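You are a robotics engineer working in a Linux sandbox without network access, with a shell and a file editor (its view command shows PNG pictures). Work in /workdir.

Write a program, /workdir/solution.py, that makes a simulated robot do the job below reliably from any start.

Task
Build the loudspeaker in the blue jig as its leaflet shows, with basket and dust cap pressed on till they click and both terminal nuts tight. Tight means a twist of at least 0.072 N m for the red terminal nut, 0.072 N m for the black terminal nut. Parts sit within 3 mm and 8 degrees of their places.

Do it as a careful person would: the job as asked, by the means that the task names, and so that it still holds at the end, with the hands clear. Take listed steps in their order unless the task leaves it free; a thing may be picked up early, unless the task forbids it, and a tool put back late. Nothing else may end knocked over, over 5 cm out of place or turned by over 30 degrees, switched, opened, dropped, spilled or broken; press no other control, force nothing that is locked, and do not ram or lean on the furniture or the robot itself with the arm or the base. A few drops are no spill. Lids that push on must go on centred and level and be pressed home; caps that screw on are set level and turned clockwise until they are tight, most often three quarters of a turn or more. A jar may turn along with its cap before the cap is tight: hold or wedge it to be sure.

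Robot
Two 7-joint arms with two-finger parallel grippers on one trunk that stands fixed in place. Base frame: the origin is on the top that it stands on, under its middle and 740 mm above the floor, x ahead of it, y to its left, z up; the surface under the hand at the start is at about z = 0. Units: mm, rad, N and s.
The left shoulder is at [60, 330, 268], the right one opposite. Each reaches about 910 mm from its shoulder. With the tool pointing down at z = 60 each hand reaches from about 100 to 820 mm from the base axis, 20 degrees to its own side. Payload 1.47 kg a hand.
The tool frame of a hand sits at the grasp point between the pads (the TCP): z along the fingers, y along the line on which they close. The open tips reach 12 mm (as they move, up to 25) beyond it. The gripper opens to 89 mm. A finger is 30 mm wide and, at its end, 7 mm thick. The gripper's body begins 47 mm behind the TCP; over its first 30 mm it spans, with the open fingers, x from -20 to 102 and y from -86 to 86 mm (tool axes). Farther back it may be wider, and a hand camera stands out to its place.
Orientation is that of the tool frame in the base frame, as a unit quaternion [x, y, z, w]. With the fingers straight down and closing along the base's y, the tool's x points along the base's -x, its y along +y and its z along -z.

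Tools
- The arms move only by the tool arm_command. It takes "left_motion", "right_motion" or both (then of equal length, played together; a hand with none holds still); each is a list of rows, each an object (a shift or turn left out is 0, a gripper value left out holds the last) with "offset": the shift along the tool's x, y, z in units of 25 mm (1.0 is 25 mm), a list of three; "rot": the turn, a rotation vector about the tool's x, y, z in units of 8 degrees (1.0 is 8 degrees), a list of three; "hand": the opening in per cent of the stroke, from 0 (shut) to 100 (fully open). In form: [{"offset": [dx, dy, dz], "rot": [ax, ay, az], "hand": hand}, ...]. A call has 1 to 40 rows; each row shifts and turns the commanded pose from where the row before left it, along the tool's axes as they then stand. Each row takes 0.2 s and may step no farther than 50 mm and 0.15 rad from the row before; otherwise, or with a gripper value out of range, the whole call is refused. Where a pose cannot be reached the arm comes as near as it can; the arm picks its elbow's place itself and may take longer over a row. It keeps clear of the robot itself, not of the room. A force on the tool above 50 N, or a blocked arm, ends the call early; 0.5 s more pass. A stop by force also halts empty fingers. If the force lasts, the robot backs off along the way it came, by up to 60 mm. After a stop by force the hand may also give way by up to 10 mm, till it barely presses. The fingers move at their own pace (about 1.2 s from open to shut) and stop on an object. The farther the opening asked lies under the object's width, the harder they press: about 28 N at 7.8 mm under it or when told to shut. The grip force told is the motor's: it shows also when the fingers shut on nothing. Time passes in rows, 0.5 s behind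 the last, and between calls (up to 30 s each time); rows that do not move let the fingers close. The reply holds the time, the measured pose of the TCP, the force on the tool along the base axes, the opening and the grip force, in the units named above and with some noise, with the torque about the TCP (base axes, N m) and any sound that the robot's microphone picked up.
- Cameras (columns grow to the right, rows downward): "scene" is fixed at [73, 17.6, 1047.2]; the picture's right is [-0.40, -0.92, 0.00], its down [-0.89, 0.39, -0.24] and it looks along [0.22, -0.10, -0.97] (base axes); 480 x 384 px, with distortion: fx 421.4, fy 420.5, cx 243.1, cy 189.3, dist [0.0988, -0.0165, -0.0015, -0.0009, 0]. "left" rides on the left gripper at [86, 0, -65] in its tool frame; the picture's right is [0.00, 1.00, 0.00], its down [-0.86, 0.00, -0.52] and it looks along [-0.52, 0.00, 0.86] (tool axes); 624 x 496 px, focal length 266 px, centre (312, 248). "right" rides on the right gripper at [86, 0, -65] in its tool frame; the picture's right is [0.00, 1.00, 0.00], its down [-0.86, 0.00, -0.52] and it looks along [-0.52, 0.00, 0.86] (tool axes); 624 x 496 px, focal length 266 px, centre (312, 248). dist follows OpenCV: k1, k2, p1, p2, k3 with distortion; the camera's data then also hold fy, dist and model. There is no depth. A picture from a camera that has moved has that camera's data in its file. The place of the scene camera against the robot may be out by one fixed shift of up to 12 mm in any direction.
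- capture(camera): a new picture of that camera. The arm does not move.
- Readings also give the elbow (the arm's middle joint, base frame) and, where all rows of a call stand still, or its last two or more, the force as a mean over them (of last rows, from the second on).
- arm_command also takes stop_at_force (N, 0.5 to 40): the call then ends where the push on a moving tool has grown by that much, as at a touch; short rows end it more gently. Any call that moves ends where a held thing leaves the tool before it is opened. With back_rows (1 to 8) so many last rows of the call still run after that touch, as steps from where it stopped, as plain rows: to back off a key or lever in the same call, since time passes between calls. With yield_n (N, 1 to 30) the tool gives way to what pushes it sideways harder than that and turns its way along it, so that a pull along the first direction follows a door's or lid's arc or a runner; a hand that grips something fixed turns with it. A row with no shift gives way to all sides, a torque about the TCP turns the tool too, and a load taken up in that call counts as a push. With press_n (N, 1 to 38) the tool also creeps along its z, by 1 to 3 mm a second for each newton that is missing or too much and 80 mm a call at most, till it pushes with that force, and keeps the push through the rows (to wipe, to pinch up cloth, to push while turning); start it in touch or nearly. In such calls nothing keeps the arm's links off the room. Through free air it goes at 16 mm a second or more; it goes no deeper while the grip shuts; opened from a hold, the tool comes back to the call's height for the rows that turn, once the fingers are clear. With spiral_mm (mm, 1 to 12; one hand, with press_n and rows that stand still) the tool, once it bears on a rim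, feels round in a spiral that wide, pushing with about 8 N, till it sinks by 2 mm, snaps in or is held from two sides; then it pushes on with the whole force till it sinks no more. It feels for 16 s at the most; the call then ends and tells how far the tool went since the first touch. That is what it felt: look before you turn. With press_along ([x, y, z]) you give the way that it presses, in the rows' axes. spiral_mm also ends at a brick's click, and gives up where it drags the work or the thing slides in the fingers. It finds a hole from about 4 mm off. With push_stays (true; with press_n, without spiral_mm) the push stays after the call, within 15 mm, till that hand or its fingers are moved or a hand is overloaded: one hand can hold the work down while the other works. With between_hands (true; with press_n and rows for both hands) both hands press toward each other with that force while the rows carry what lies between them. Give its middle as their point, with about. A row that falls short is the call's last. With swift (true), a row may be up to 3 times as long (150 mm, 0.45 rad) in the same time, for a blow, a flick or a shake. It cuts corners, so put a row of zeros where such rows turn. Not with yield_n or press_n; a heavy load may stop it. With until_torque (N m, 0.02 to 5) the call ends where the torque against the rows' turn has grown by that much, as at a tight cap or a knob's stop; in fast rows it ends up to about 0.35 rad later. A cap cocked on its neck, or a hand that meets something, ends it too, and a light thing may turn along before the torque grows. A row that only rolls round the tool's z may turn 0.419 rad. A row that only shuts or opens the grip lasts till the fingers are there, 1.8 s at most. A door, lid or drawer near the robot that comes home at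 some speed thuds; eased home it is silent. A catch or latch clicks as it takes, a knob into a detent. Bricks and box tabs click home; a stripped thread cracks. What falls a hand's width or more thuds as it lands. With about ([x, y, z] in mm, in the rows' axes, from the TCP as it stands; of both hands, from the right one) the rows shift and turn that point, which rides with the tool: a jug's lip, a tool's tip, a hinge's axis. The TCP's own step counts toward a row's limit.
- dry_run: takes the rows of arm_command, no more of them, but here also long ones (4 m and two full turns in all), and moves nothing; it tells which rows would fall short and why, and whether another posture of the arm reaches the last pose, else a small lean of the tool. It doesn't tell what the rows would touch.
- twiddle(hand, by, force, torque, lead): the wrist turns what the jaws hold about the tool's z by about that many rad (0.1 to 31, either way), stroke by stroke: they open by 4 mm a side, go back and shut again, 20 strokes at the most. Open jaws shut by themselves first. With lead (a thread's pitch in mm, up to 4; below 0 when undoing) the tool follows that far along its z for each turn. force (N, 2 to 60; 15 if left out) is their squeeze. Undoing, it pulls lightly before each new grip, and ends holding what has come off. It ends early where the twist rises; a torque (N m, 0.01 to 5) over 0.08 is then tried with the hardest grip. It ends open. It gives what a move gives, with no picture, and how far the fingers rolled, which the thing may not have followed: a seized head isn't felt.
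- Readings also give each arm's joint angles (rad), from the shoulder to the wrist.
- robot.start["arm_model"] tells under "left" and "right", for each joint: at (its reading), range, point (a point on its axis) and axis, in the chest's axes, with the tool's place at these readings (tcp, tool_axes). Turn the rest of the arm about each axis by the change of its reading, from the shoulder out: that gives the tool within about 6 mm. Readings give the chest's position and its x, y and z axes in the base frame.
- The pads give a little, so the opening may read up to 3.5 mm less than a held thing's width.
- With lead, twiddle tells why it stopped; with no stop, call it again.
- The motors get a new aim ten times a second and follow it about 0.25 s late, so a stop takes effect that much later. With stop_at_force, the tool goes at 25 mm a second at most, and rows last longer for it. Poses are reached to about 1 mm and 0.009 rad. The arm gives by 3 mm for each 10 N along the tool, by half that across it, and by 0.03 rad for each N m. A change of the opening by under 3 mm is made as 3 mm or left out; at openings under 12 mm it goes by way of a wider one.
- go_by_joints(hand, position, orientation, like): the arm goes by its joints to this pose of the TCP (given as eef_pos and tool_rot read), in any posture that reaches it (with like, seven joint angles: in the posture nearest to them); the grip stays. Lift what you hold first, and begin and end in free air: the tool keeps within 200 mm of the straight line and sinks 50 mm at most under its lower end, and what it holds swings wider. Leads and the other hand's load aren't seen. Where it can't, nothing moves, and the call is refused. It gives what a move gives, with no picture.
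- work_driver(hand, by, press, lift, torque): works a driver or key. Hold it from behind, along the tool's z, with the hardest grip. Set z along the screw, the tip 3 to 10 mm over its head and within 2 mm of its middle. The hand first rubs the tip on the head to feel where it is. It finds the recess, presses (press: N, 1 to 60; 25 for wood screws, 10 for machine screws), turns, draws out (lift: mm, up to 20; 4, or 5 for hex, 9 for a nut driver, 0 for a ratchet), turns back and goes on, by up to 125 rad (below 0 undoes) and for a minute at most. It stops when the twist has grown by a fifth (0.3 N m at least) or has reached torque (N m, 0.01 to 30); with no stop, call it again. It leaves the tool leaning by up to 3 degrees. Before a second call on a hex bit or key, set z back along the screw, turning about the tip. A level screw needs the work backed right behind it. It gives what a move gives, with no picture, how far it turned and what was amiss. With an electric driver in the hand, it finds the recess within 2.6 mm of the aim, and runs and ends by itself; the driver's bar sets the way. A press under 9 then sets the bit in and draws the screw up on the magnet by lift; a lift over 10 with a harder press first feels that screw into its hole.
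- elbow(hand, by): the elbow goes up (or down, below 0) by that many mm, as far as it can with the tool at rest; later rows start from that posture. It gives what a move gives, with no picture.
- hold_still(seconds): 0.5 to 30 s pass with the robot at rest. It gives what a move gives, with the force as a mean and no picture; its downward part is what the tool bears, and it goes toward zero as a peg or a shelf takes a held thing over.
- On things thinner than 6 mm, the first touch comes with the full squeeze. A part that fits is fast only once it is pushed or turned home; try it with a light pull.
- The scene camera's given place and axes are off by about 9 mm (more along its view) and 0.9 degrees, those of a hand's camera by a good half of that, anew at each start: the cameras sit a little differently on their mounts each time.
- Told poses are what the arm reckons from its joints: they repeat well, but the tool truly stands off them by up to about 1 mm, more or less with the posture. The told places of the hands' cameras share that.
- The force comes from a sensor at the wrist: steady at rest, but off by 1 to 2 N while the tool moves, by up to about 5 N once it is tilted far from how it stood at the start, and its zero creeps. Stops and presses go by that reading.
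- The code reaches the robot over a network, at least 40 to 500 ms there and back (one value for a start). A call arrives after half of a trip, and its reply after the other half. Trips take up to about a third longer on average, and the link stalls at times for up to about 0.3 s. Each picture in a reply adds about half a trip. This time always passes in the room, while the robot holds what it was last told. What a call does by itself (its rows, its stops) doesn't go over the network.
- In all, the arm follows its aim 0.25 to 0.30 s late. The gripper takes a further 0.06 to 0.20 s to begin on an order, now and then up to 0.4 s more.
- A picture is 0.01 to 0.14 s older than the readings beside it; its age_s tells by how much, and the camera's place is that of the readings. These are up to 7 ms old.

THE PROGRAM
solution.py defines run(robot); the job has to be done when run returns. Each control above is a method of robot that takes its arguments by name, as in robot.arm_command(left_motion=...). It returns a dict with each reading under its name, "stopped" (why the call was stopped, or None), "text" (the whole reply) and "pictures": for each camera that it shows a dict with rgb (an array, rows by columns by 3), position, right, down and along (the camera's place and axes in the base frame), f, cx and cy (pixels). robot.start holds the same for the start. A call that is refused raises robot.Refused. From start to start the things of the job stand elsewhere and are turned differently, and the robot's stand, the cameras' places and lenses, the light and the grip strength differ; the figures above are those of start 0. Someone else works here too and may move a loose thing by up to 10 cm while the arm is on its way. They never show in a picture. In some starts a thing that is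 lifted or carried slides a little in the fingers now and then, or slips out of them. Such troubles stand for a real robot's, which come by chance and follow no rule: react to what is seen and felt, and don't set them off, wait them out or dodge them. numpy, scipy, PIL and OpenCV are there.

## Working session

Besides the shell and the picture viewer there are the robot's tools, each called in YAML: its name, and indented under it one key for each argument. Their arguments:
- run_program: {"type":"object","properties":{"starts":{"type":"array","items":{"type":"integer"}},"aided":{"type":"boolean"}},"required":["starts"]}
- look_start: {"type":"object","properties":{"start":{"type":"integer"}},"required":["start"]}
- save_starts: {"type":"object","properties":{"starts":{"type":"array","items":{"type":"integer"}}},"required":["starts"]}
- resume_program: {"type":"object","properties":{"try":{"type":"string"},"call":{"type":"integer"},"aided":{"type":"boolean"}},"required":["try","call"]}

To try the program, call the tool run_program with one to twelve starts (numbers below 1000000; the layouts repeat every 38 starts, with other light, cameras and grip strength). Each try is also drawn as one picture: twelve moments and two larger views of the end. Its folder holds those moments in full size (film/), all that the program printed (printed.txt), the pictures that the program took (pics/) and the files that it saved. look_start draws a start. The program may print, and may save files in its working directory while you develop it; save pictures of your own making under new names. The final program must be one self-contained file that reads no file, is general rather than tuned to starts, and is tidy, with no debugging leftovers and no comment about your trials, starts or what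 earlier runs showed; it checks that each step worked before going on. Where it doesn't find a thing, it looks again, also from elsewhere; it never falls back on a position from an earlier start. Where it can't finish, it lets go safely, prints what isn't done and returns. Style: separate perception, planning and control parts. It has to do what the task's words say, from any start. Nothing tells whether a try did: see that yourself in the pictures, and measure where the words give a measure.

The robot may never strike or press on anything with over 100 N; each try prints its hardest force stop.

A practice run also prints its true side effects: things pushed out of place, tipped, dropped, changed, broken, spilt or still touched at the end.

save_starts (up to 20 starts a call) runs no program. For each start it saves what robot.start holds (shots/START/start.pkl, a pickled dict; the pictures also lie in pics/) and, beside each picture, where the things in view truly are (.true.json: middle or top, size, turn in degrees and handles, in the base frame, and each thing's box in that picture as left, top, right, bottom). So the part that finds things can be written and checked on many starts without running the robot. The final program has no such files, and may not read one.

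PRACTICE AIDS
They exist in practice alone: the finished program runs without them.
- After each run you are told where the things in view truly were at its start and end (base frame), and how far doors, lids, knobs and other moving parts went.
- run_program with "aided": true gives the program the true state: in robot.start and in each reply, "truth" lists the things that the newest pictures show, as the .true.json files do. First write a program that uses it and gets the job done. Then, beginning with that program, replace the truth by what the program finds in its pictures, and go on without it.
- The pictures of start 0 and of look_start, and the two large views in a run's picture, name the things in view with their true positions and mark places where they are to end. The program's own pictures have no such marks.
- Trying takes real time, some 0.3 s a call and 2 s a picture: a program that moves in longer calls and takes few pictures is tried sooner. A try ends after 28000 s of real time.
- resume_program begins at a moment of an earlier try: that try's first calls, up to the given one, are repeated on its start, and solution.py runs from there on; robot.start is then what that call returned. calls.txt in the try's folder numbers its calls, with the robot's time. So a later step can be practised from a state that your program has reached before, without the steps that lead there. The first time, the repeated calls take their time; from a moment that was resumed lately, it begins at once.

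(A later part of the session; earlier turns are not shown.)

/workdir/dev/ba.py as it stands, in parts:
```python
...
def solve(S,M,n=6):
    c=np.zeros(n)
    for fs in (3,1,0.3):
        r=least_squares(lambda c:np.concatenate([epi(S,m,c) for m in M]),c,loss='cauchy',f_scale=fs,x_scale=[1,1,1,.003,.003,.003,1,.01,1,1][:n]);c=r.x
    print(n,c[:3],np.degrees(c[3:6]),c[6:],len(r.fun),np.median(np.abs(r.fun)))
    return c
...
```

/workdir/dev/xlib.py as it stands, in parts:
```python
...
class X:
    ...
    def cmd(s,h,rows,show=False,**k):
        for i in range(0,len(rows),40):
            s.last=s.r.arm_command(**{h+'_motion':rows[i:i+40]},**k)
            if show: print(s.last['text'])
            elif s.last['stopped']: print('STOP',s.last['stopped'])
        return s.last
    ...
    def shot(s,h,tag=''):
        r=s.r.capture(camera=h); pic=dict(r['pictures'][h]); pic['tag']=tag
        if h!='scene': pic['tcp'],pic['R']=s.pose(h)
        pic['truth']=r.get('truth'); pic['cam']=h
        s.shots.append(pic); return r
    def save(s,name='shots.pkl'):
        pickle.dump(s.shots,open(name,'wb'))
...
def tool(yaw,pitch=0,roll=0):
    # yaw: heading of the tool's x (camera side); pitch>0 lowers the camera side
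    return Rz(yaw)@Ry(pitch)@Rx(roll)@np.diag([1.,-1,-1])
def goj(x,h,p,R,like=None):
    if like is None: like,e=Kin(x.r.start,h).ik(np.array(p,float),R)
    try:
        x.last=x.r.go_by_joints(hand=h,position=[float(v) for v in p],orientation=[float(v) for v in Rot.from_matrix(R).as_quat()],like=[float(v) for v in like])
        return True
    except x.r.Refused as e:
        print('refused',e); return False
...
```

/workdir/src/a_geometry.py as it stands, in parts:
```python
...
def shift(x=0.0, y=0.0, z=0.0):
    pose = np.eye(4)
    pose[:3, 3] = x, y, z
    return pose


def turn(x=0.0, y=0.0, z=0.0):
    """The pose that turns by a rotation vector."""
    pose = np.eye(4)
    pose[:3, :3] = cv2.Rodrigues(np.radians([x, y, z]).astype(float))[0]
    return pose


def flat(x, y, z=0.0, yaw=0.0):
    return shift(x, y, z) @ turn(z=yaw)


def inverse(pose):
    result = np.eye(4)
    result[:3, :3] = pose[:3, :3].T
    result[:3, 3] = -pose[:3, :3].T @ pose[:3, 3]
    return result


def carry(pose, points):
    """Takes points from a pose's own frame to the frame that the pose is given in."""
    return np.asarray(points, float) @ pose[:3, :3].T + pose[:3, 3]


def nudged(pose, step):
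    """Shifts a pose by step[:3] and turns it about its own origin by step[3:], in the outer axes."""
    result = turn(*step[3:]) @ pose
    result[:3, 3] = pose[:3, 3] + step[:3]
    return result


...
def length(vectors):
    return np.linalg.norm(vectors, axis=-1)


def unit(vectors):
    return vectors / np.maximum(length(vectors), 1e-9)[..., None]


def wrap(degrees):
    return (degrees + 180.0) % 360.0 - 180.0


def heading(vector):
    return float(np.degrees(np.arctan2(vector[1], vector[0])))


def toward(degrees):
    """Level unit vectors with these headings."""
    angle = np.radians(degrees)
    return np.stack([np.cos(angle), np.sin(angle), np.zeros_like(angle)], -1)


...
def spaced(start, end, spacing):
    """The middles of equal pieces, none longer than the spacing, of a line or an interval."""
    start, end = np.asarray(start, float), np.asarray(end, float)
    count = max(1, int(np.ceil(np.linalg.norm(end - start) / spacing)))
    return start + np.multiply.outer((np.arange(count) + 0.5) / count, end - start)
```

View /workdir/v/b.jpg

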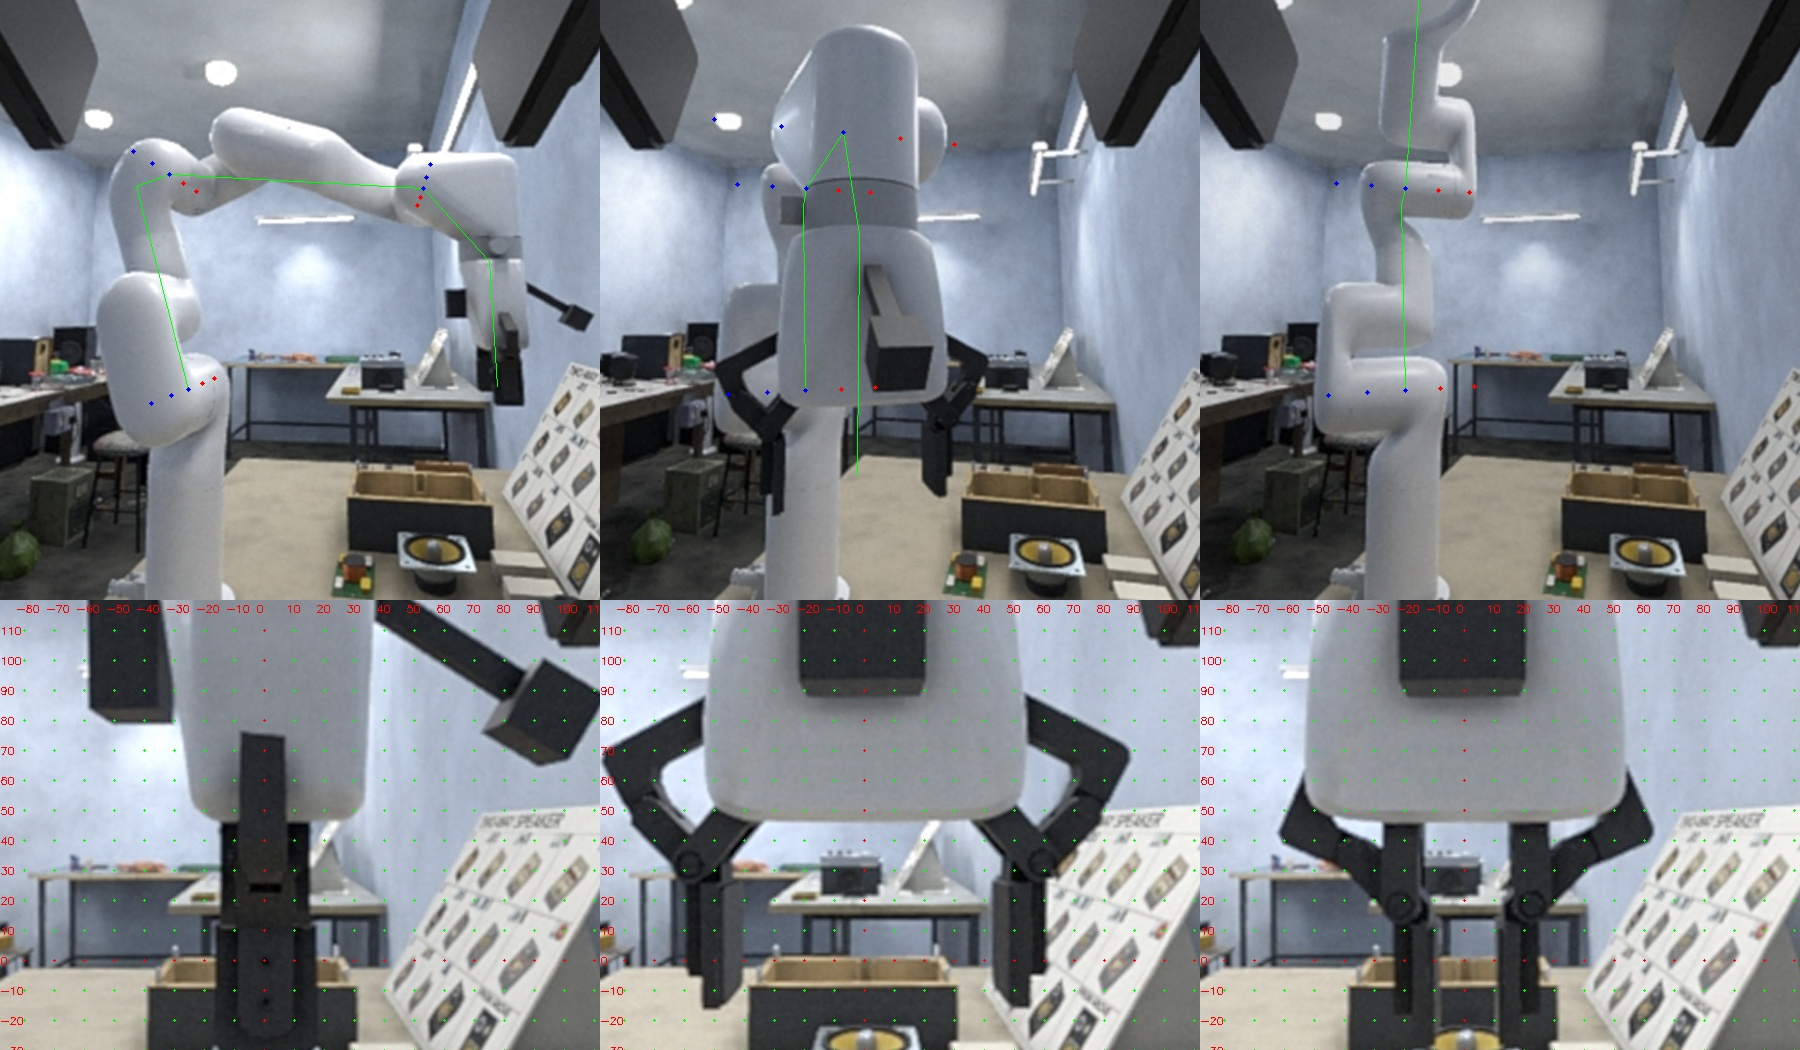

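```bash
cd /workdir; cat > src/b_models.py <<'E'
# ======================================================================================
# Models of the things
# ======================================================================================


def line_edge(start, end, spacing):
    """Points along a straight edge, each with the edge's direction, as rows of six."""
    points = spaced(start, end, spacing)
    return np.c_[points, np.tile(unit(np.subtract(end, start)), (len(points), 1))]


class Lathe:
    """A solid of revolution about an upright axis. Its profile of (r, z) runs anticlockwise."""

    CELL = 0.1

    def __init__(self, paint, profile, at=(0.0, 0.0), arc=180.0):
        self.paint, self.arc, self.at = paint, arc, np.array([*at, 0.0])
        self.profile = np.array(profile, float)
        self.sides = list(zip(self.profile, np.roll(self.profile, -1, 0)))
        cells = np.round(self.profile / self.CELL).astype(np.int32) + [0, 1]
        section = np.zeros(cells.max(0)[::-1] + 2, np.uint8)
        self.section = cv2.erode(cv2.fillPoly(section, [cells], 1), None).astype(bool)

    def contains(self, points):
        x, y, z = np.moveaxis(points - self.at, -1, 0)
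        rows = np.clip(z / self.CELL + 1.5, 0, self.section.shape[0] - 1).astype(int)
        columns = np.minimum(np.sqrt(x * x + y * y) / self.CELL + 0.5, self.section.shape[1] - 1)
        inside = self.section[rows, columns.astype(int)]
        return inside if self.arc >= 180 else inside & (np.abs(y) < x * np.tan(np.radians(self.arc)))

    def point(self, corner, angle):
        return self.at + corner[0] * toward(angle) + corner[1] * UP

    def circle(self, corner, spacing):
        angles = spaced(-self.arc, self.arc, np.degrees(spacing / corner[0]))
        return np.c_[self.point(corner, angles), toward(angles + 90)]

    def edges(self, eye, spacing):
        """Its creases, and the lines where its curved sides turn away from the eye."""
        found = [self.circle(corner, spacing) for corner in self.profile if corner[0] > 0]
        eye = eye - self.at
        for start, end in self.sides:
            out, up = end - start
            angles = [-self.arc, self.arc] if self.arc < 180 else []
            if abs(up) > 1 and start[0] + end[0] > 0:
                cosine = (start[0] + (eye[2] - start[1]) * out / up) / max(length(eye[:2]), 1e-6)
                if abs(cosine) < 1:
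                    angles += [wrap(heading(eye) + side * np.degrees(np.arccos(cosine))) for side in (1, -1)]
            found += [line_edge(self.point(start, angle), self.point(end, angle), spacing)
                      for angle in angles if abs(angle) <= self.arc]
        return np.vstack(found)

    def skin(self, spacing):
        return np.vstack([self.circle(corner, spacing)[:, :3] for start, end in self.sides
                          for corner in [start, *spaced(start, end, spacing)] if corner[0] > 0])


class Box:
    """A cuboid between two corners, which are given in the frame of a pose."""

    def __init__(self, paint, low, high, pose=np.eye(4)):
        self.paint = paint
        self.half = np.abs(np.subtract(high, low)) / 2
        self.pose = pose @ shift(*np.add(low, high) / 2)

    def contains(self, points):
        return (np.abs(carry(inverse(self.pose), points)) < self.half - 0.05).all(-1)

    def distance(self, points):
        beyond = np.abs(carry(inverse(self.pose), points)) - self.half
        return length(np.maximum(beyond, 0)) + np.minimum(beyond.max(-1), 0)

    def hides(self, eye, points, margin):
        eye, points = carry(inverse(self.pose), eye), carry(inverse(self.pose), points)
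        faces = np.array([-self.half - margin, self.half + margin])[:, None]
        crossings = (faces - eye) / (points - eye + 1e-9)
        enters, leaves = crossings.min(0).max(-1), crossings.max(0).min(-1)
        return np.maximum(enters, 0) < np.minimum(leaves, 1)

    def edges(self, eye, spacing):
        corners = [np.array(signs) for signs in itertools.product((-1, 1), repeat=3)]
        return np.vstack([line_edge(*carry(self.pose, [a * self.half, b * self.half]), spacing)
                          for a, b in itertools.combinations(corners, 2) if (a != b).sum() == 1])

    def skin(self, spacing):
        axes = [np.linspace(-1, 1, int(2 * half / spacing) + 2) for half in self.half]
        grid = np.stack(np.meshgrid(*axes), -1).reshape(-1, 3)
        return carry(self.pose, grid[np.abs(grid).max(1) == 1] * self.half)


class Shape:
    """The union of some solids. It stands on z = 0."""

    def __init__(self, name, solids, round_=True):
        self.name, self.solids, self.round = name, solids, round_
        rough = np.vstack([solid.skin(8.0) for solid in solids])
        self.radius, self.height = length(rough[:, :2]).max(), rough[:, 2].max()
        self.spacing = max(0.8, self.radius / 22)
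        skins = [solid.skin(1.5 * self.spacing) for solid in solids]
        self.skin = np.vstack(skins)
        self.skin_paints = np.repeat([solid.paint for solid in solids], [len(skin) for skin in skins])
        self.bounds = np.array([self.skin.min(0) - 0.5, self.skin.max(0) + 0.5])

    def __repr__(self):
        return self.name

    def trace(self, eye, points):
        """For rays from the eye through the points: the paint first met ('' for none), and how far off."""
        rays = unit(points - eye)
        crossings = (self.bounds[:, None] - eye) / (rays + 1e-9)
        enters, leaves = crossings.min(0).max(-1), crossings.max(0).min(-1)
        depths = np.linspace(enters, leaves, int(np.clip((leaves - enters).max() / 0.4, 8, 110)), axis=1)
        samples = eye + rays[:, None] * depths[..., None]
        paints, nearest = np.full(len(points), '', self.skin_paints.dtype), np.full(len(points), np.inf)
        for solid in self.solids:
            depth = np.where(solid.contains(samples), depths, np.inf).min(1)
            paints[depth < nearest] = solid.paint
            nearest = np.minimum(nearest, depth)
        return paints, nearest

    def visible_edges(self, eye):
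        """Edge points that the eye sees, their directions, and whether the paint changes across them."""
        edges = np.vstack([solid.edges(eye, self.spacing) for solid in self.solids])
        points, along = edges[:, :3], edges[:, 3:]
        across = 0.45 * unit(np.cross(along, points - eye))
        (left, left_depth), (right, right_depth) = (self.trace(eye, points + side * across) for side in (1, -1))
        depth = length(points - eye)
        seen = (np.maximum(left_depth, right_depth) > depth - 0.6) & (np.minimum(left_depth, right_depth) > depth - 6)
        return points[seen], along[seen], (left != right)[seen]


def tube(paint, inner, outer, bottom, top, **where):
    return Lathe(paint, [(inner, bottom), (outer, bottom), (outer, top), (inner, top)], **where)


def pin(radius, bottom, top, point, at):
    """A steel pin with a pointed end."""
    profile = [(0, bottom), (radius, bottom), (radius, top - point), (1, top), (0, top)]
    return Lathe('steel', profile, at)


def collar(paint):
    return Shape(f'{paint} collar', [tube(paint, 3.0, 7.5, 0, 8)])


def nut(paint):
    profile = [(2.5, 0), (7.5, 0), (7.5, 2), (10.5, 2), (10.5, 12), (2.5, 12)]
    return Shape(f'{paint} nut', [Lathe(paint, profile)])


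STUDS = {'red': (-78.0, 18.0), 'black': (-78.0, -18.0)}
GASKET_RADIUS = 55.9

POLE_PLATE = Shape('pole plate', [Lathe('steel', [
    (0, 0), (28, 0), (28, 4), (15.5, 4), (15.5, 5.7), (14.3, 7), (9, 7), (9, 21), (8, 22), (0, 22)])])
COPPER_RING = Shape('copper ring', [Lathe('copper', [
    (10.3, 0), (13, 0), (13, 5.7), (10.3, 5.7), (9.6, 5), (9.6, 0.7)])])
MAGNET = Shape('ring magnet', [tube('black', 16.1, 28.9, 0, 12)])
TOP_PLATE = Shape('top plate', [Lathe('brass', [
    (11.8, 0), (15, 0), (15, 2), (27, 2), (27, 7), (14.4, 7), (14.4, 11), (12.4, 11), (11.8, 10.4)])])
BASKET = Shape('basket', [
    Lathe('steel', [(15, 0), (32.5, 0), (32.5, 14), (31, 14), (29.6, 12.5), (29.6, 11), (23.3, 11), (23.3, 3),
                    (15, 3)]),
    Lathe('steel', [(48, 36), (64, 36), (64, 43), (62, 43), (61, 42), (61, 40.5), (56.5, 40.5), (56.5, 39),
                    (48.5, 39)]),
    Box('board', (-90, -29.5, 35), (-62, 29.5, 38)),
    *(pin(2.4, 38, 57, 2, at) for at in STUDS.values())], round_=False)
COLLARS = {paint: collar(paint) for paint in STUDS}
NUTS = {paint: nut(paint) for paint in STUDS}
SPIDER = Shape('spider', [Lathe('amber', [(11.3, 0), (28.8, 0), (28.8, 1.6), (13.8, 2), (13.8, 7.8), (11.3, 7.8)])])
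CONE = Shape('cone', [
    Lathe('black', [(10.4, 24.5), (44, 44), (56, 44), (56, 45.3), (50.5, 45.3), (48.5, 48), (45.5, 48),
                    (43, 45.3), (10.4, 26.5)]),
    tube('copper', 9.4, 10.5, 0, 46)])
DUST_CAP = Shape('dust cap', [Lathe('black', [
    (0, 0), (14.9, 0), (14.9, 6), (12.6, 9.6), (9, 12.2), (4.6, 13.6), (0, 14)])])
GASKET = Shape('gasket segment', [tube('grey', 51.3, 60.5, 0, 9, at=(-GASKET_RADIUS, 0), arc=40)], round_=False)
JIG = Shape('jig', [
    Box('blue', (-93.4, -51.4, 0), (45.7, 51.4, 6)), tube('blue', 29.3, 33.7, 6, 9),
    *(pin(4.5, 6, 76, 5, (-77, side * 35.3)) for side in (1, -1))], round_=False)
CONE_STAND = Shape('cone stand', [Box('wood', (-35, -35, 0), (35, 35, 8)), tube('wood', 0, 8.5, 8, 24)], round_=False)
LEAFLET = Shape('leaflet', [Box('paper', (0, -210, -2), (326, 210, 0), shift(z=1.5) @ turn(y=-54))], round_=False)


@dataclass(eq=False)
class Thing:
    shape: Shape
    pose: np.ndarray

    @property
    def place(self):
        return self.pose[:3, 3]

    @property
    def middle(self):
        return carry(self.pose, UP * self.shape.height / 2)

    def skin(self):
        return carry(self.pose, self.shape.skin)


FULL_OPENING = 88.9
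CAMERA_MOUNT = shift(86, 0, -65) @ turn(y=-31.15) @ turn(z=90)


def tip_reach(opening):
    """How far the fingertips stand beyond the TCP. They swing on links of 55 mm."""
    return np.sqrt(55.0 ** 2 - (opening / 2 - 9) ** 2) - 29.9


def finger_boxes(opening):
    """Pad, rib, pivot and knuckle of each finger, in the tool frame."""
    tips = [turn(z=side) @ shift(0, opening / 2, tip_reach(opening)) for side in (0, 180)]
    corners = [((-15.5, 0, -38), (15.5, 7, 0)), ((-10, 7, -38), (10, 13, -6)),
               ((-14, 0, -55), (14, 24, -35)), ((-9, 10, -85), (9, 55 - opening / 7, -50))]
    return [Box('black', low, high, tip) for low, high in corners for tip in tips]


def hand_boxes(opening):
    """The fingers, the gripper's body and the camera, in the tool frame."""
    return finger_boxes(opening) + [Box('white', (-34, -54, -150), (34, 54, -47)),
                                    Box('black', (-58, -18, -125), (-30, 18, -80)),
                                    Box('black', (-14, -14, -30), (14, 14, 0), CAMERA_MOUNT)]


E
cat > src/c_vision.py <<'E'
# ======================================================================================
# Perception: pictures, and models fitted to their edges
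# ======================================================================================


@dataclass
class Camera:
    mount: np.ndarray = field(default_factory=CAMERA_MOUNT.copy)


def sample(image, pixels):
    pixels = np.asarray(pixels, np.float32)
    values = cv2.remap(image, pixels.reshape(len(pixels), -1, 2), None, cv2.INTER_LINEAR,
                       borderMode=cv2.BORDER_REPLICATE)
    return values.reshape(pixels.shape[:-1] + image.shape[2:])


def edge_field(image, floor):
    """The direction of the edge at each pixel as a doubled angle, with a length from 0 (flat) to 1 (sharp)."""
    right, down = (cv2.Scharr(image, cv2.CV_32F, *order, scale=1 / 32) for order in ((1, 0), (0, 1)))
    xx, yy, xy = (right * right).sum(2), (down * down).sum(2), (right * down).sum(2)
    return np.dstack([xx - yy, 2 * xy]) / (xx + yy + np.float32(floor ** 2))[..., None]


def doubled(directions):
    x, y = np.moveaxis(directions, -1, 0)
    return np.stack([x * x - y * y, 2 * x * y], -1)


class View:
    """A picture of the hand camera, with the pose of the tool that took it."""

    def __init__(self, picture, camera, opening):
        told = shift(*picture['position'])
        told[:3, :3] = Rotation.from_matrix(np.c_[picture['right'], picture['down'], picture['along']]).as_matrix()
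        self.tool = told @ inverse(CAMERA_MOUNT)
        self.camera, self.opening = camera, opening
        self.focal, self.centre = picture['f'], np.array([picture['cx'], picture['cy']]) - 0.5
        self.rgb = np.ascontiguousarray(picture['rgb'], np.uint8)
        self.tones = cv2.GaussianBlur(np.sqrt(self.rgb + np.float32(10)), (0, 0), 0.6)
        self.grain = float(np.median(length(np.diff(self.tones[::4], axis=1)))) + 0.015
        self.edges = edge_field(self.tones, 2.5 * self.grain)
        self.fingers = finger_boxes(opening)

    @property
    def pose(self):
        return self.tool @ self.camera.mount

    @property
    def eye(self):
        return self.pose[:3, 3]

    def project(self, points):
        local = carry(inverse(self.pose), points)
        return local[..., :2] / np.maximum(local[..., 2:], 1e-3) * self.focal + self.centre

    def rays(self, pixels):
        slopes = (np.asarray(pixels, float) - self.centre) / self.focal
        return unit(np.insert(slopes, 2, 1.0, axis=-1) @ self.pose[:3, :3].T)

    def frames(self, points):
        return (np.abs(self.project(points) - self.centre) < self.centre - 4).all(-1)

    def shows(self, points, margin=0.8):
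        """Whether points lie within the picture and not behind the fingers."""
        seen, local = self.frames(points), carry(inverse(self.tool), points)
        for box in self.fingers:
            seen &= ~box.hides(self.camera.mount[:3, 3], local, margin)
        return seen


def unhidden(view, points, others):
    """Whether a view shows these points, with some other things about."""
    seen = view.shows(points)
    for other in others:
        rays = unit(points - view.eye)
        passing = length(np.cross(rays, other.middle - view.eye)) < other.shape.radius + other.shape.height / 2
        doubtful = np.flatnonzero(seen & passing)
        if len(doubtful):
            back = inverse(other.pose)
            depth = other.shape.trace(carry(back, view.eye), carry(back, points[doubtful]))[1]
            seen[doubtful] = depth > length(points[doubtful] - view.eye) - 2
    return seen


class Outline:
    """The edges of a thing that one view should show, and where the picture has them."""

    CREASE_WEIGHT = 0.25

    def __init__(self, view, points, along, weights, share=1.0):
        self.view, self.points, self.along, self.weights, self.share = view, points, along, weights, share
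        self.targets = self.normals = self.found = None

    @classmethod
    def of(cls, thing, view, others=()):
        points, along, bold = thing.shape.visible_edges(carry(inverse(thing.pose), view.eye))
        seen = unhidden(view, carry(thing.pose, points), others)
        weights = np.where(bold, 1.0, cls.CREASE_WEIGHT)
        return cls(view, points[seen], along[seen], weights[seen], (seen & bold).sum() / max(bold.sum(), 1))

    def drawn(self, pose):
        """The pixels of the edge points, and the edges' normals there."""
        pixels = self.view.project(carry(pose, self.points))
        along = unit(self.view.project(carry(pose, self.points + 0.1 * self.along)) - pixels)
        return pixels, along[:, ::-1] * [-1, 1]

    def agreement(self, pose, shifts):
        """For each shift of the pose, how well each edge point lies along an edge of the picture."""
        pixels = self.view.project(carry(pose, self.points) + shifts[:, None])
        return (sample(self.view.edges, pixels) * doubled(self.drawn(pose)[1])).sum(-1)

    def snap(self, pose, reach):
        """Finds, for each edge point, the picture's edge within so many pixels across it."""
        pixels, self.normals = self.drawn(pose)
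        steps = np.arange(-reach - 1, reach + 1.1, 0.5)
        tones = sample(self.view.tones, pixels[:, None] + self.normals[:, None] * steps[:, None])
        slopes, steps = length(tones[:, 2:] - tones[:, :-2]), steps[2:-2]
        before, here, after = slopes[:, :-2], slopes[:, 1:-1], slopes[:, 2:]
        peaks = (here >= before) & (here > after) & (here > 2.2 * self.view.grain)
        rows, best = np.arange(len(pixels)), (peaks * np.sqrt(here) * np.exp(-(steps / reach) ** 2)).argmax(1)
        before, here, after = before[rows, best], here[rows, best], after[rows, best]
        offsets = steps[best] + 0.25 * (after - before) / np.maximum(2 * here - before - after, 1e-6)
        self.found = peaks[rows, best]
        self.targets = pixels + self.normals * (offsets * self.found)[:, None]

    def misses(self, pose):
        return ((self.view.project(carry(pose, self.points)) - self.targets) * self.normals).sum(1)

    def support(self, pose):
        """The share of the bold edges that the picture bears out."""
        self.snap(pose, 1.5)
        met = self.found & (np.abs(self.misses(pose)) < 1.2) & (self.agreement(pose, np.zeros((1, 3)))[0] > 0.2)
        return float(met[self.weights == 1].mean())


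def outlines_of(thing, views, others=(), least=0.2):
    views = [view for view in views if view.frames(thing.skin()[::7]).mean() > least]
    return [outline for outline in (Outline.of(thing, view, others) for view in views) if outline.share > least]


def settle(outlines, poses_for, slack, reaches):
    """Finds the values for which poses_for(values) puts the outlines on the pictures' edges.

    Slack tells how far each value is expected to lie from zero; with none it is held there.
    """
    slack = np.asarray(slack, float)
    values, free = np.zeros(len(slack)), np.flatnonzero(slack)

    def misses(trial):
        return np.concatenate([outline.misses(pose) for outline, pose in zip(outlines, poses_for(trial))])

    for reach in reaches:
        for outline, pose in zip(outlines, poses_for(values)):
            outline.snap(pose, reach)
        trust = np.concatenate([o.weights * o.found * min(1.0, 80 / o.weights.sum()) for o in outlines])
        base = misses(values)
        slopes = np.stack([(misses(values + 0.01 * np.eye(len(slack))[i]) - base) / 0.01 for i in free], 1)
        step = np.zeros(len(free))
        for _ in range(5):
            weighted = slopes.T * (trust / (1 + ((base + slopes @ step) / (0.3 * reach)) ** 2))
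            step = -np.linalg.solve(weighted @ slopes + np.diag(slack[free] ** -2),
                                    weighted @ base + values[free] / slack[free] ** 2)
        values[free] += step
    return values


def search(outlines, pose, span, pitch, turns=(0,)):
    """The level shift, within a span, and the turn at which the outlines agree best with the pictures."""
    steps = np.arange(-span, span + pitch / 2, pitch)
    shifts = np.array([(x, y, 0) for x in steps for y in steps])
    poses = [nudged(pose, [0, 0, 0, 0, 0, angle]) for angle in turns]
    scores = np.array([sum(o.agreement(turned, shifts) @ o.weights for o in outlines) for turned in poses])
    best_turn, best_shift = np.unravel_index(scores.argmax(), scores.shape)
    return shift(*shifts[best_shift]) @ poses[best_turn]


def refine(thing, views, others=(), span=0.0, rise=0.5, tilt=0.0):
    """Fits a thing to some views. Gives the fitted thing and the share of its outline that they bear out.

    Span is how far to search sideways; rise and tilt are how much its height and its tilt may be out.
    """
    outlines = outlines_of(thing, views, others)
    if outlines and span:
        turns = [0] if thing.shape.round else np.degrees(np.linspace(-1, 1, 5) * min(span, 4) / thing.shape.radius)
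        thing = Thing(thing.shape, search(outlines, thing.pose, span, max(1.0, span / 7), turns))
        outlines = outlines_of(thing, views, others) if span > 4 else outlines
    if not outlines:
        return thing, 0.0
    slack = [3, 3, rise, tilt, tilt, 0 if thing.shape.round else 4]
    step = settle(outlines, lambda values: [nudged(thing.pose, values)] * len(outlines), slack, (3, 2, 1.5, 1.5))
    pose = nudged(thing.pose, step)
    support = np.average([o.support(pose) for o in outlines], weights=[o.share for o in outlines])
    return Thing(thing.shape, pose), float(support)


E
cat > dev/off.py <<'E'
import glob,pickle,json,time,sys,os
exec(''.join(open(f).read() for f in sorted(glob.glob('/workdir/src/*.py'))))
np.set_printoptions(precision=2,suppress=True,linewidth=170)
def draw(view,thing,others=(),size=300,pad=10,label=''):
    o=Outline.of(thing,view,others);uv=view.project(carry(thing.pose,o.points));al=view.project(thing.skin())
    lo=np.clip(al.min(0)-pad,0,[600,470]).astype(int);hi=np.clip(al.max(0)+pad,lo+16,[624,496]).astype(int)
    z=min(size/(hi-lo));im=cv2.resize(view.rgb[lo[1]:hi[1],lo[0]:hi[0],::-1],None,fx=z,fy=z,interpolation=cv2.INTER_CUBIC)
    im=(255*(im/255.)**.75).astype(np.uint8)
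    for q,w in zip(uv,o.weights): cv2.circle(im,tuple(((q-lo+.5)*z).astype(int)),1 if w==1 and size>250 else 0,(0,255,0) if w==1 else (255,0,255),-1)
    im=im[::-1,::-1].copy();cv2.putText(im,label,(2,12),0,.42,(0,255,255),1);return im
def tile(ims,n,name='/workdir/v/a.jpg'):
    h=max(i.shape[0] for i in ims);w=max(i.shape[1] for i in ims)
    o=np.zeros((h*((len(ims)+n-1)//n),w*n,3),np.uint8)
    for k,i in enumerate(ims): o[k//n*h:k//n*h+i.shape[0],k%n*w:k%n*w+i.shape[1]]=i
    cv2.imwrite(name,o,[1,90])
NAMES={'pole plate':POLE_PLATE,'copper ring':COPPER_RING,'ring magnet':MAGNET,'top plate':TOP_PLATE,'speaker basket':BASKET,'red terminal collar':COLLARS['red'],'black terminal collar':COLLARS['black'],'red terminal nut':NUTS['red'],'black terminal nut':NUTS['black'],'yellow spider':SPIDER,'speaker cone':CONE,'dust cap':DUST_CAP,'gasket segment':GASKET,'cone stand':CONE_STAND,'loudspeaker leaflet':LEAFLET}
def true_thing(t):
    sh=NAMES.get(t['name'])
    if sh is None: return None
    x,y,z=t['centre'];P=flat(x,y,t['foot_top_z'][0] if not t['tilt'] else 0,t['yaw']+90)
    P=P@shift({BASKET:13,GASKET:6,LEAFLET:-96.5}.get(sh,0));th=Thing(sh,P);th.tilt=t['tilt'];return th
E
cat > dev/e6.py <<'E'
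def run(robot):
    x=X(robot);h='right'
    goj(x,'left',[350,480,330],tool(30))
    for yaw,w,z in [(-120,100,110),(-50,60,140),(20,25,110),(90,80,140),(160,40,110)]:
        goj(x,h,[365,-135,z],tool(yaw)); x.cmd(h,[{'hand':w}]); x.shot(h,'cal')
    goj(x,h,[365,-135,110],tool(20)); x.cmd(h,[{'hand':100}])
    for d in [(1,0,0)]*5+[(-1,0,0)]*4+[(0,1,0)]*5+[(0,0,1)]*4:
        x.cmd(h,[{'offset':[v*.35/25 for v in d]},{}]); x.shot(h,'step')
    for d in [(30,0,0),(0,30,0),(-30,0,0),(0,-30,0),(0,0,-40),(0,0,40)]:
        x.cmd(h,[{'offset':[v/25 for v in d]}]); x.shot(h,'big');x.shot(h,'big2'); x.cmd(h,[{}]);x.shot(h,'big3')
    for yaw in (50,-10,20):
        goj(x,h,[365,-135,110],tool(yaw)); x.shot(h,'goj');x.shot(h,'goj2'); x.cmd(h,[{}]);x.shot(h,'goj3')
    x.save()
E
cat dev/xlib.py dev/e6.py > solution.py
```

```text
(no output)
```

run_program:
  starts: [0,38,76]

```text
start 0: the program ran to its end; ended at 66 s after 99 calls; force stops 0; side effects: none; picture: runs/009_start0/film.png
truly, at the start (base frame, mm): pole plate middle [240.0, 29.0, 11.0], turned 51.0 degrees; copper ring middle [498.0, -86.0, 3.0], turned 72.0 degrees; ring magnet middle [448.0, 63.0, 6.0], turned -177.0 degrees; top plate middle [176.0, -175.0, 6.0], turned 107.0 degrees; black terminal collar middle [285.0, -262.0, 4.0], turned 87.0 degrees; yellow spider middle [190.0, -253.0, 4.0], turned 1.0 degrees; speaker cone middle [349.0, -366.0, 24.0], turned 25.0 degrees; gasket segment middle [363.0, -472.0, 5.0], turned 7.0 degrees; gasket segment middle [237.0, -354.0, 5.0], turned 70.0 degrees; gasket segment middle [227.0, -429.0, 5.0], turned -1.0 degrees; gasket segment middle [348.0, -262.0, 5.0], turned -176.0 degrees; speaker basket middle [402.0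, 196.0, 29.0], turned -84.0 degrees; red terminal nut middle [330.0, -52.0, 6.0], turned 47.0 degrees; black terminal nut middle [271.0, -211.0, 6.0], turned -49.0 degrees; dust cap middle [260.0, -47.0, 7.0], turned -137.0 degrees; cone stand middle [490.0, -380.0, 12.0], turned -90.0 degrees
truly, at the end (base frame, mm): pole plate middle [240.0, 29.0, 11.0], turned 51.0 degrees; copper ring middle [498.0, -86.0, 3.0], turned 72.0 degrees; ring magnet middle [448.0, 63.0, 6.0], turned -177.0 degrees; top plate middle [176.0, -175.0, 6.0], turned 107.0 degrees; red terminal collar middle [373.0, -376.0, 4.0], turned -39.0 degrees; black terminal collar middle [285.0, -262.0, 4.0], turned 87.0 degrees; yellow spider middle [190.0, -253.0, 4.0], turned 1.0 degrees; speaker cone middle [349.0, -366.0, 24.0], turned 25.0 degrees; gasket segment middle [237.0, -354.0, 5.0], turned 70.0 degrees; gasket segment middle [227.0, -429.0, 5.0], turned -1.0 degrees; gasket segment middle [348.0, -262.0, 5.0], turned -176.0 degrees; speaker basket middle [402.0, 196.0, 29.0], turned -84.0 degrees; red terminal nut middle [330.0, -52.0, 6.0], turned 47.0 degrees; black terminal nut middle [271.0, -211.0, 6.0], turned -49.0 degrees; dust cap middle [260.0, -47.0, 7.0], turned -137.0 degrees; loudspeaker leaflet middle [647.0, -114.0, 133.0], turned -90.0 degrees

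start 38: the program ran to its end; ended at 79 s after 99 calls; force stops 0; side effects: none; picture: runs/009_start38/film.png
truly, at the start (base frame, mm): pole plate middle [240.0, 29.0, 11.0], turned 51.0 degrees; copper ring middle [498.0, -86.0, 3.0], turned 72.0 degrees; ring magnet middle [448.0, 63.0, 6.0], turned -177.0 degrees; top plate middle [176.0, -175.0, 6.0], turned 107.0 degrees; black terminal collar middle [285.0, -262.0, 4.0], turned 87.0 degrees; yellow spider middle [190.0, -253.0, 4.0], turned 1.0 degrees; speaker cone middle [349.0, -366.0, 24.0], turned 25.0 degrees; gasket segment middle [363.0, -472.0, 5.0], turned 7.0 degrees; gasket segment middle [237.0, -354.0, 5.0], turned 70.0 degrees; gasket segment middle [227.0, -429.0, 5.0], turned -1.0 degrees; gasket segment middle [348.0, -262.0, 5.0], turned -176.0 degrees; speaker basket middle [402.0, 196.0, 29.0], turned -84.0 degrees; red terminal nut middle [330.0, -52.0, 6.0], turned 47.0 degrees; black terminal nut middle [271.0, -211.0, 6.0], turned -49.0 degrees; dust cap middle [260.0, -47.0, 7.0], turned -137.0 degrees; loudspeaker leaflet middle [647.0, -114.0, 133.0], turned -90.0 degrees
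truly, at the end (base frame, mm): pole plate middle [240.0, 29.0, 11.0], turned 51.0 degrees; copper ring middle [498.0, -86.0, 3.0], turned 72.0 degrees; ring magnet middle [448.0, 63.0, 6.0], turned -177.0 degrees; top plate middle [176.0, -175.0, 6.0], turned 107.0 degrees; red terminal collar middle [373.0, -376.0, 4.0], turned -39.0 degrees; black terminal collar middle [285.0, -262.0, 4.0], turned 87.0 degrees; yellow spider middle [190.0, -253.0, 4.0], turned 1.0 degrees; speaker cone middle [349.0, -366.0, 24.0], turned 25.0 degrees; gasket segment middle [363.0, -472.0, 5.0], turned 7.0 degrees; gasket segment middle [348.0, -262.0, 5.0], turned -176.0 degrees; speaker basket middle [402.0, 196.0, 29.0], turned -84.0 degrees; red terminal nut middle [330.0, -52.0, 6.0], turned 47.0 degrees; black terminal nut middle [271.0, -211.0, 6.0], turned -49.0 degrees; dust cap middle [260.0, -47.0, 7.0], turned -137.0 degrees; loudspeaker leaflet middle [647.0, -114.0, 133.0], turned -90.0 degrees; cone stand middle [490.0, -380.0, 12.0], turned -90.0 degrees

start 76: the program ran to its end; ended at 96 s after 99 calls; force stops 0; side effects: none; picture: runs/009_start76/film.png
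truly, at the start (base frame, mm): pole plate middle [240.0, 30.0, 11.0], turned 51.0 degrees; copper ring middle [498.0, -85.0, 3.0], turned 72.0 degrees; ring magnet middle [448.0, 63.0, 6.0], turned -177.0 degrees; top plate middle [176.0, -175.0, 6.0], turned 107.0 degrees; black terminal collar middle [286.0, -262.0, 4.0], turned 87.0 degrees; yellow spider middle [190.0, -253.0, 4.0], turned 1.0 degrees; speaker cone middle [349.0, -366.0, 24.0], turned 25.0 degrees; gasket segment middle [363.0, -472.0, 5.0], turned 7.0 degrees; gasket segment middle [237.0, -354.0, 5.0], turned 70.0 degrees; gasket segment middle [227.0, -429.0, 5.0], turned -1.0 degrees; gasket segment middle [349.0, -262.0, 5.0], turned -176.0 degrees; speaker basket middle [402.0, 196.0, 29.0], turned -84.0 degrees; red terminal nut middle [330.0, -52.0, 6.0], turned 47.0 degrees; black terminal nut middle [271.0, -211.0, 6.0], turned -48.0 degrees; dust cap middle [260.0, -47.0, 7.0], turned -137.0 degrees; cone stand middle [490.0, -380.0, 12.0], turned -90.0 degrees
truly, at the end (base frame, mm): pole plate middle [240.0, 30.0, 11.0], turned 51.0 degrees; copper ring middle [498.0, -85.0, 3.0], turned 72.0 degrees; ring magnet middle [448.0, 63.0, 6.0], turned -177.0 degrees; top plate middle [176.0, -175.0, 6.0], turned 107.0 degrees; red terminal collar middle [373.0, -376.0, 4.0], turned -39.0 degrees; black terminal collar middle [286.0, -262.0, 4.0], turned 87.0 degrees; yellow spider middle [190.0, -253.0, 4.0], turned 1.0 degrees; speaker cone middle [349.0, -366.0, 24.0], turned 25.0 degrees; gasket segment middle [363.0, -472.0, 5.0], turned 7.0 degrees; gasket segment middle [237.0, -354.0, 5.0], turned 70.0 degrees; gasket segment middle [349.0, -262.0, 5.0], turned -176.0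 degrees; speaker basket middle [402.0, 196.0, 29.0], turned -84.0 degrees; red terminal nut middle [330.0, -52.0, 6.0], turned 47.0 degrees; black terminal nut middle [271.0, -211.0, 6.0], turned -48.0 degrees; dust cap middle [260.0, -47.0, 7.0], turned -137.0 degrees; loudspeaker leaflet middle [647.0, -114.0, 133.0], turned -90.0 degrees
```

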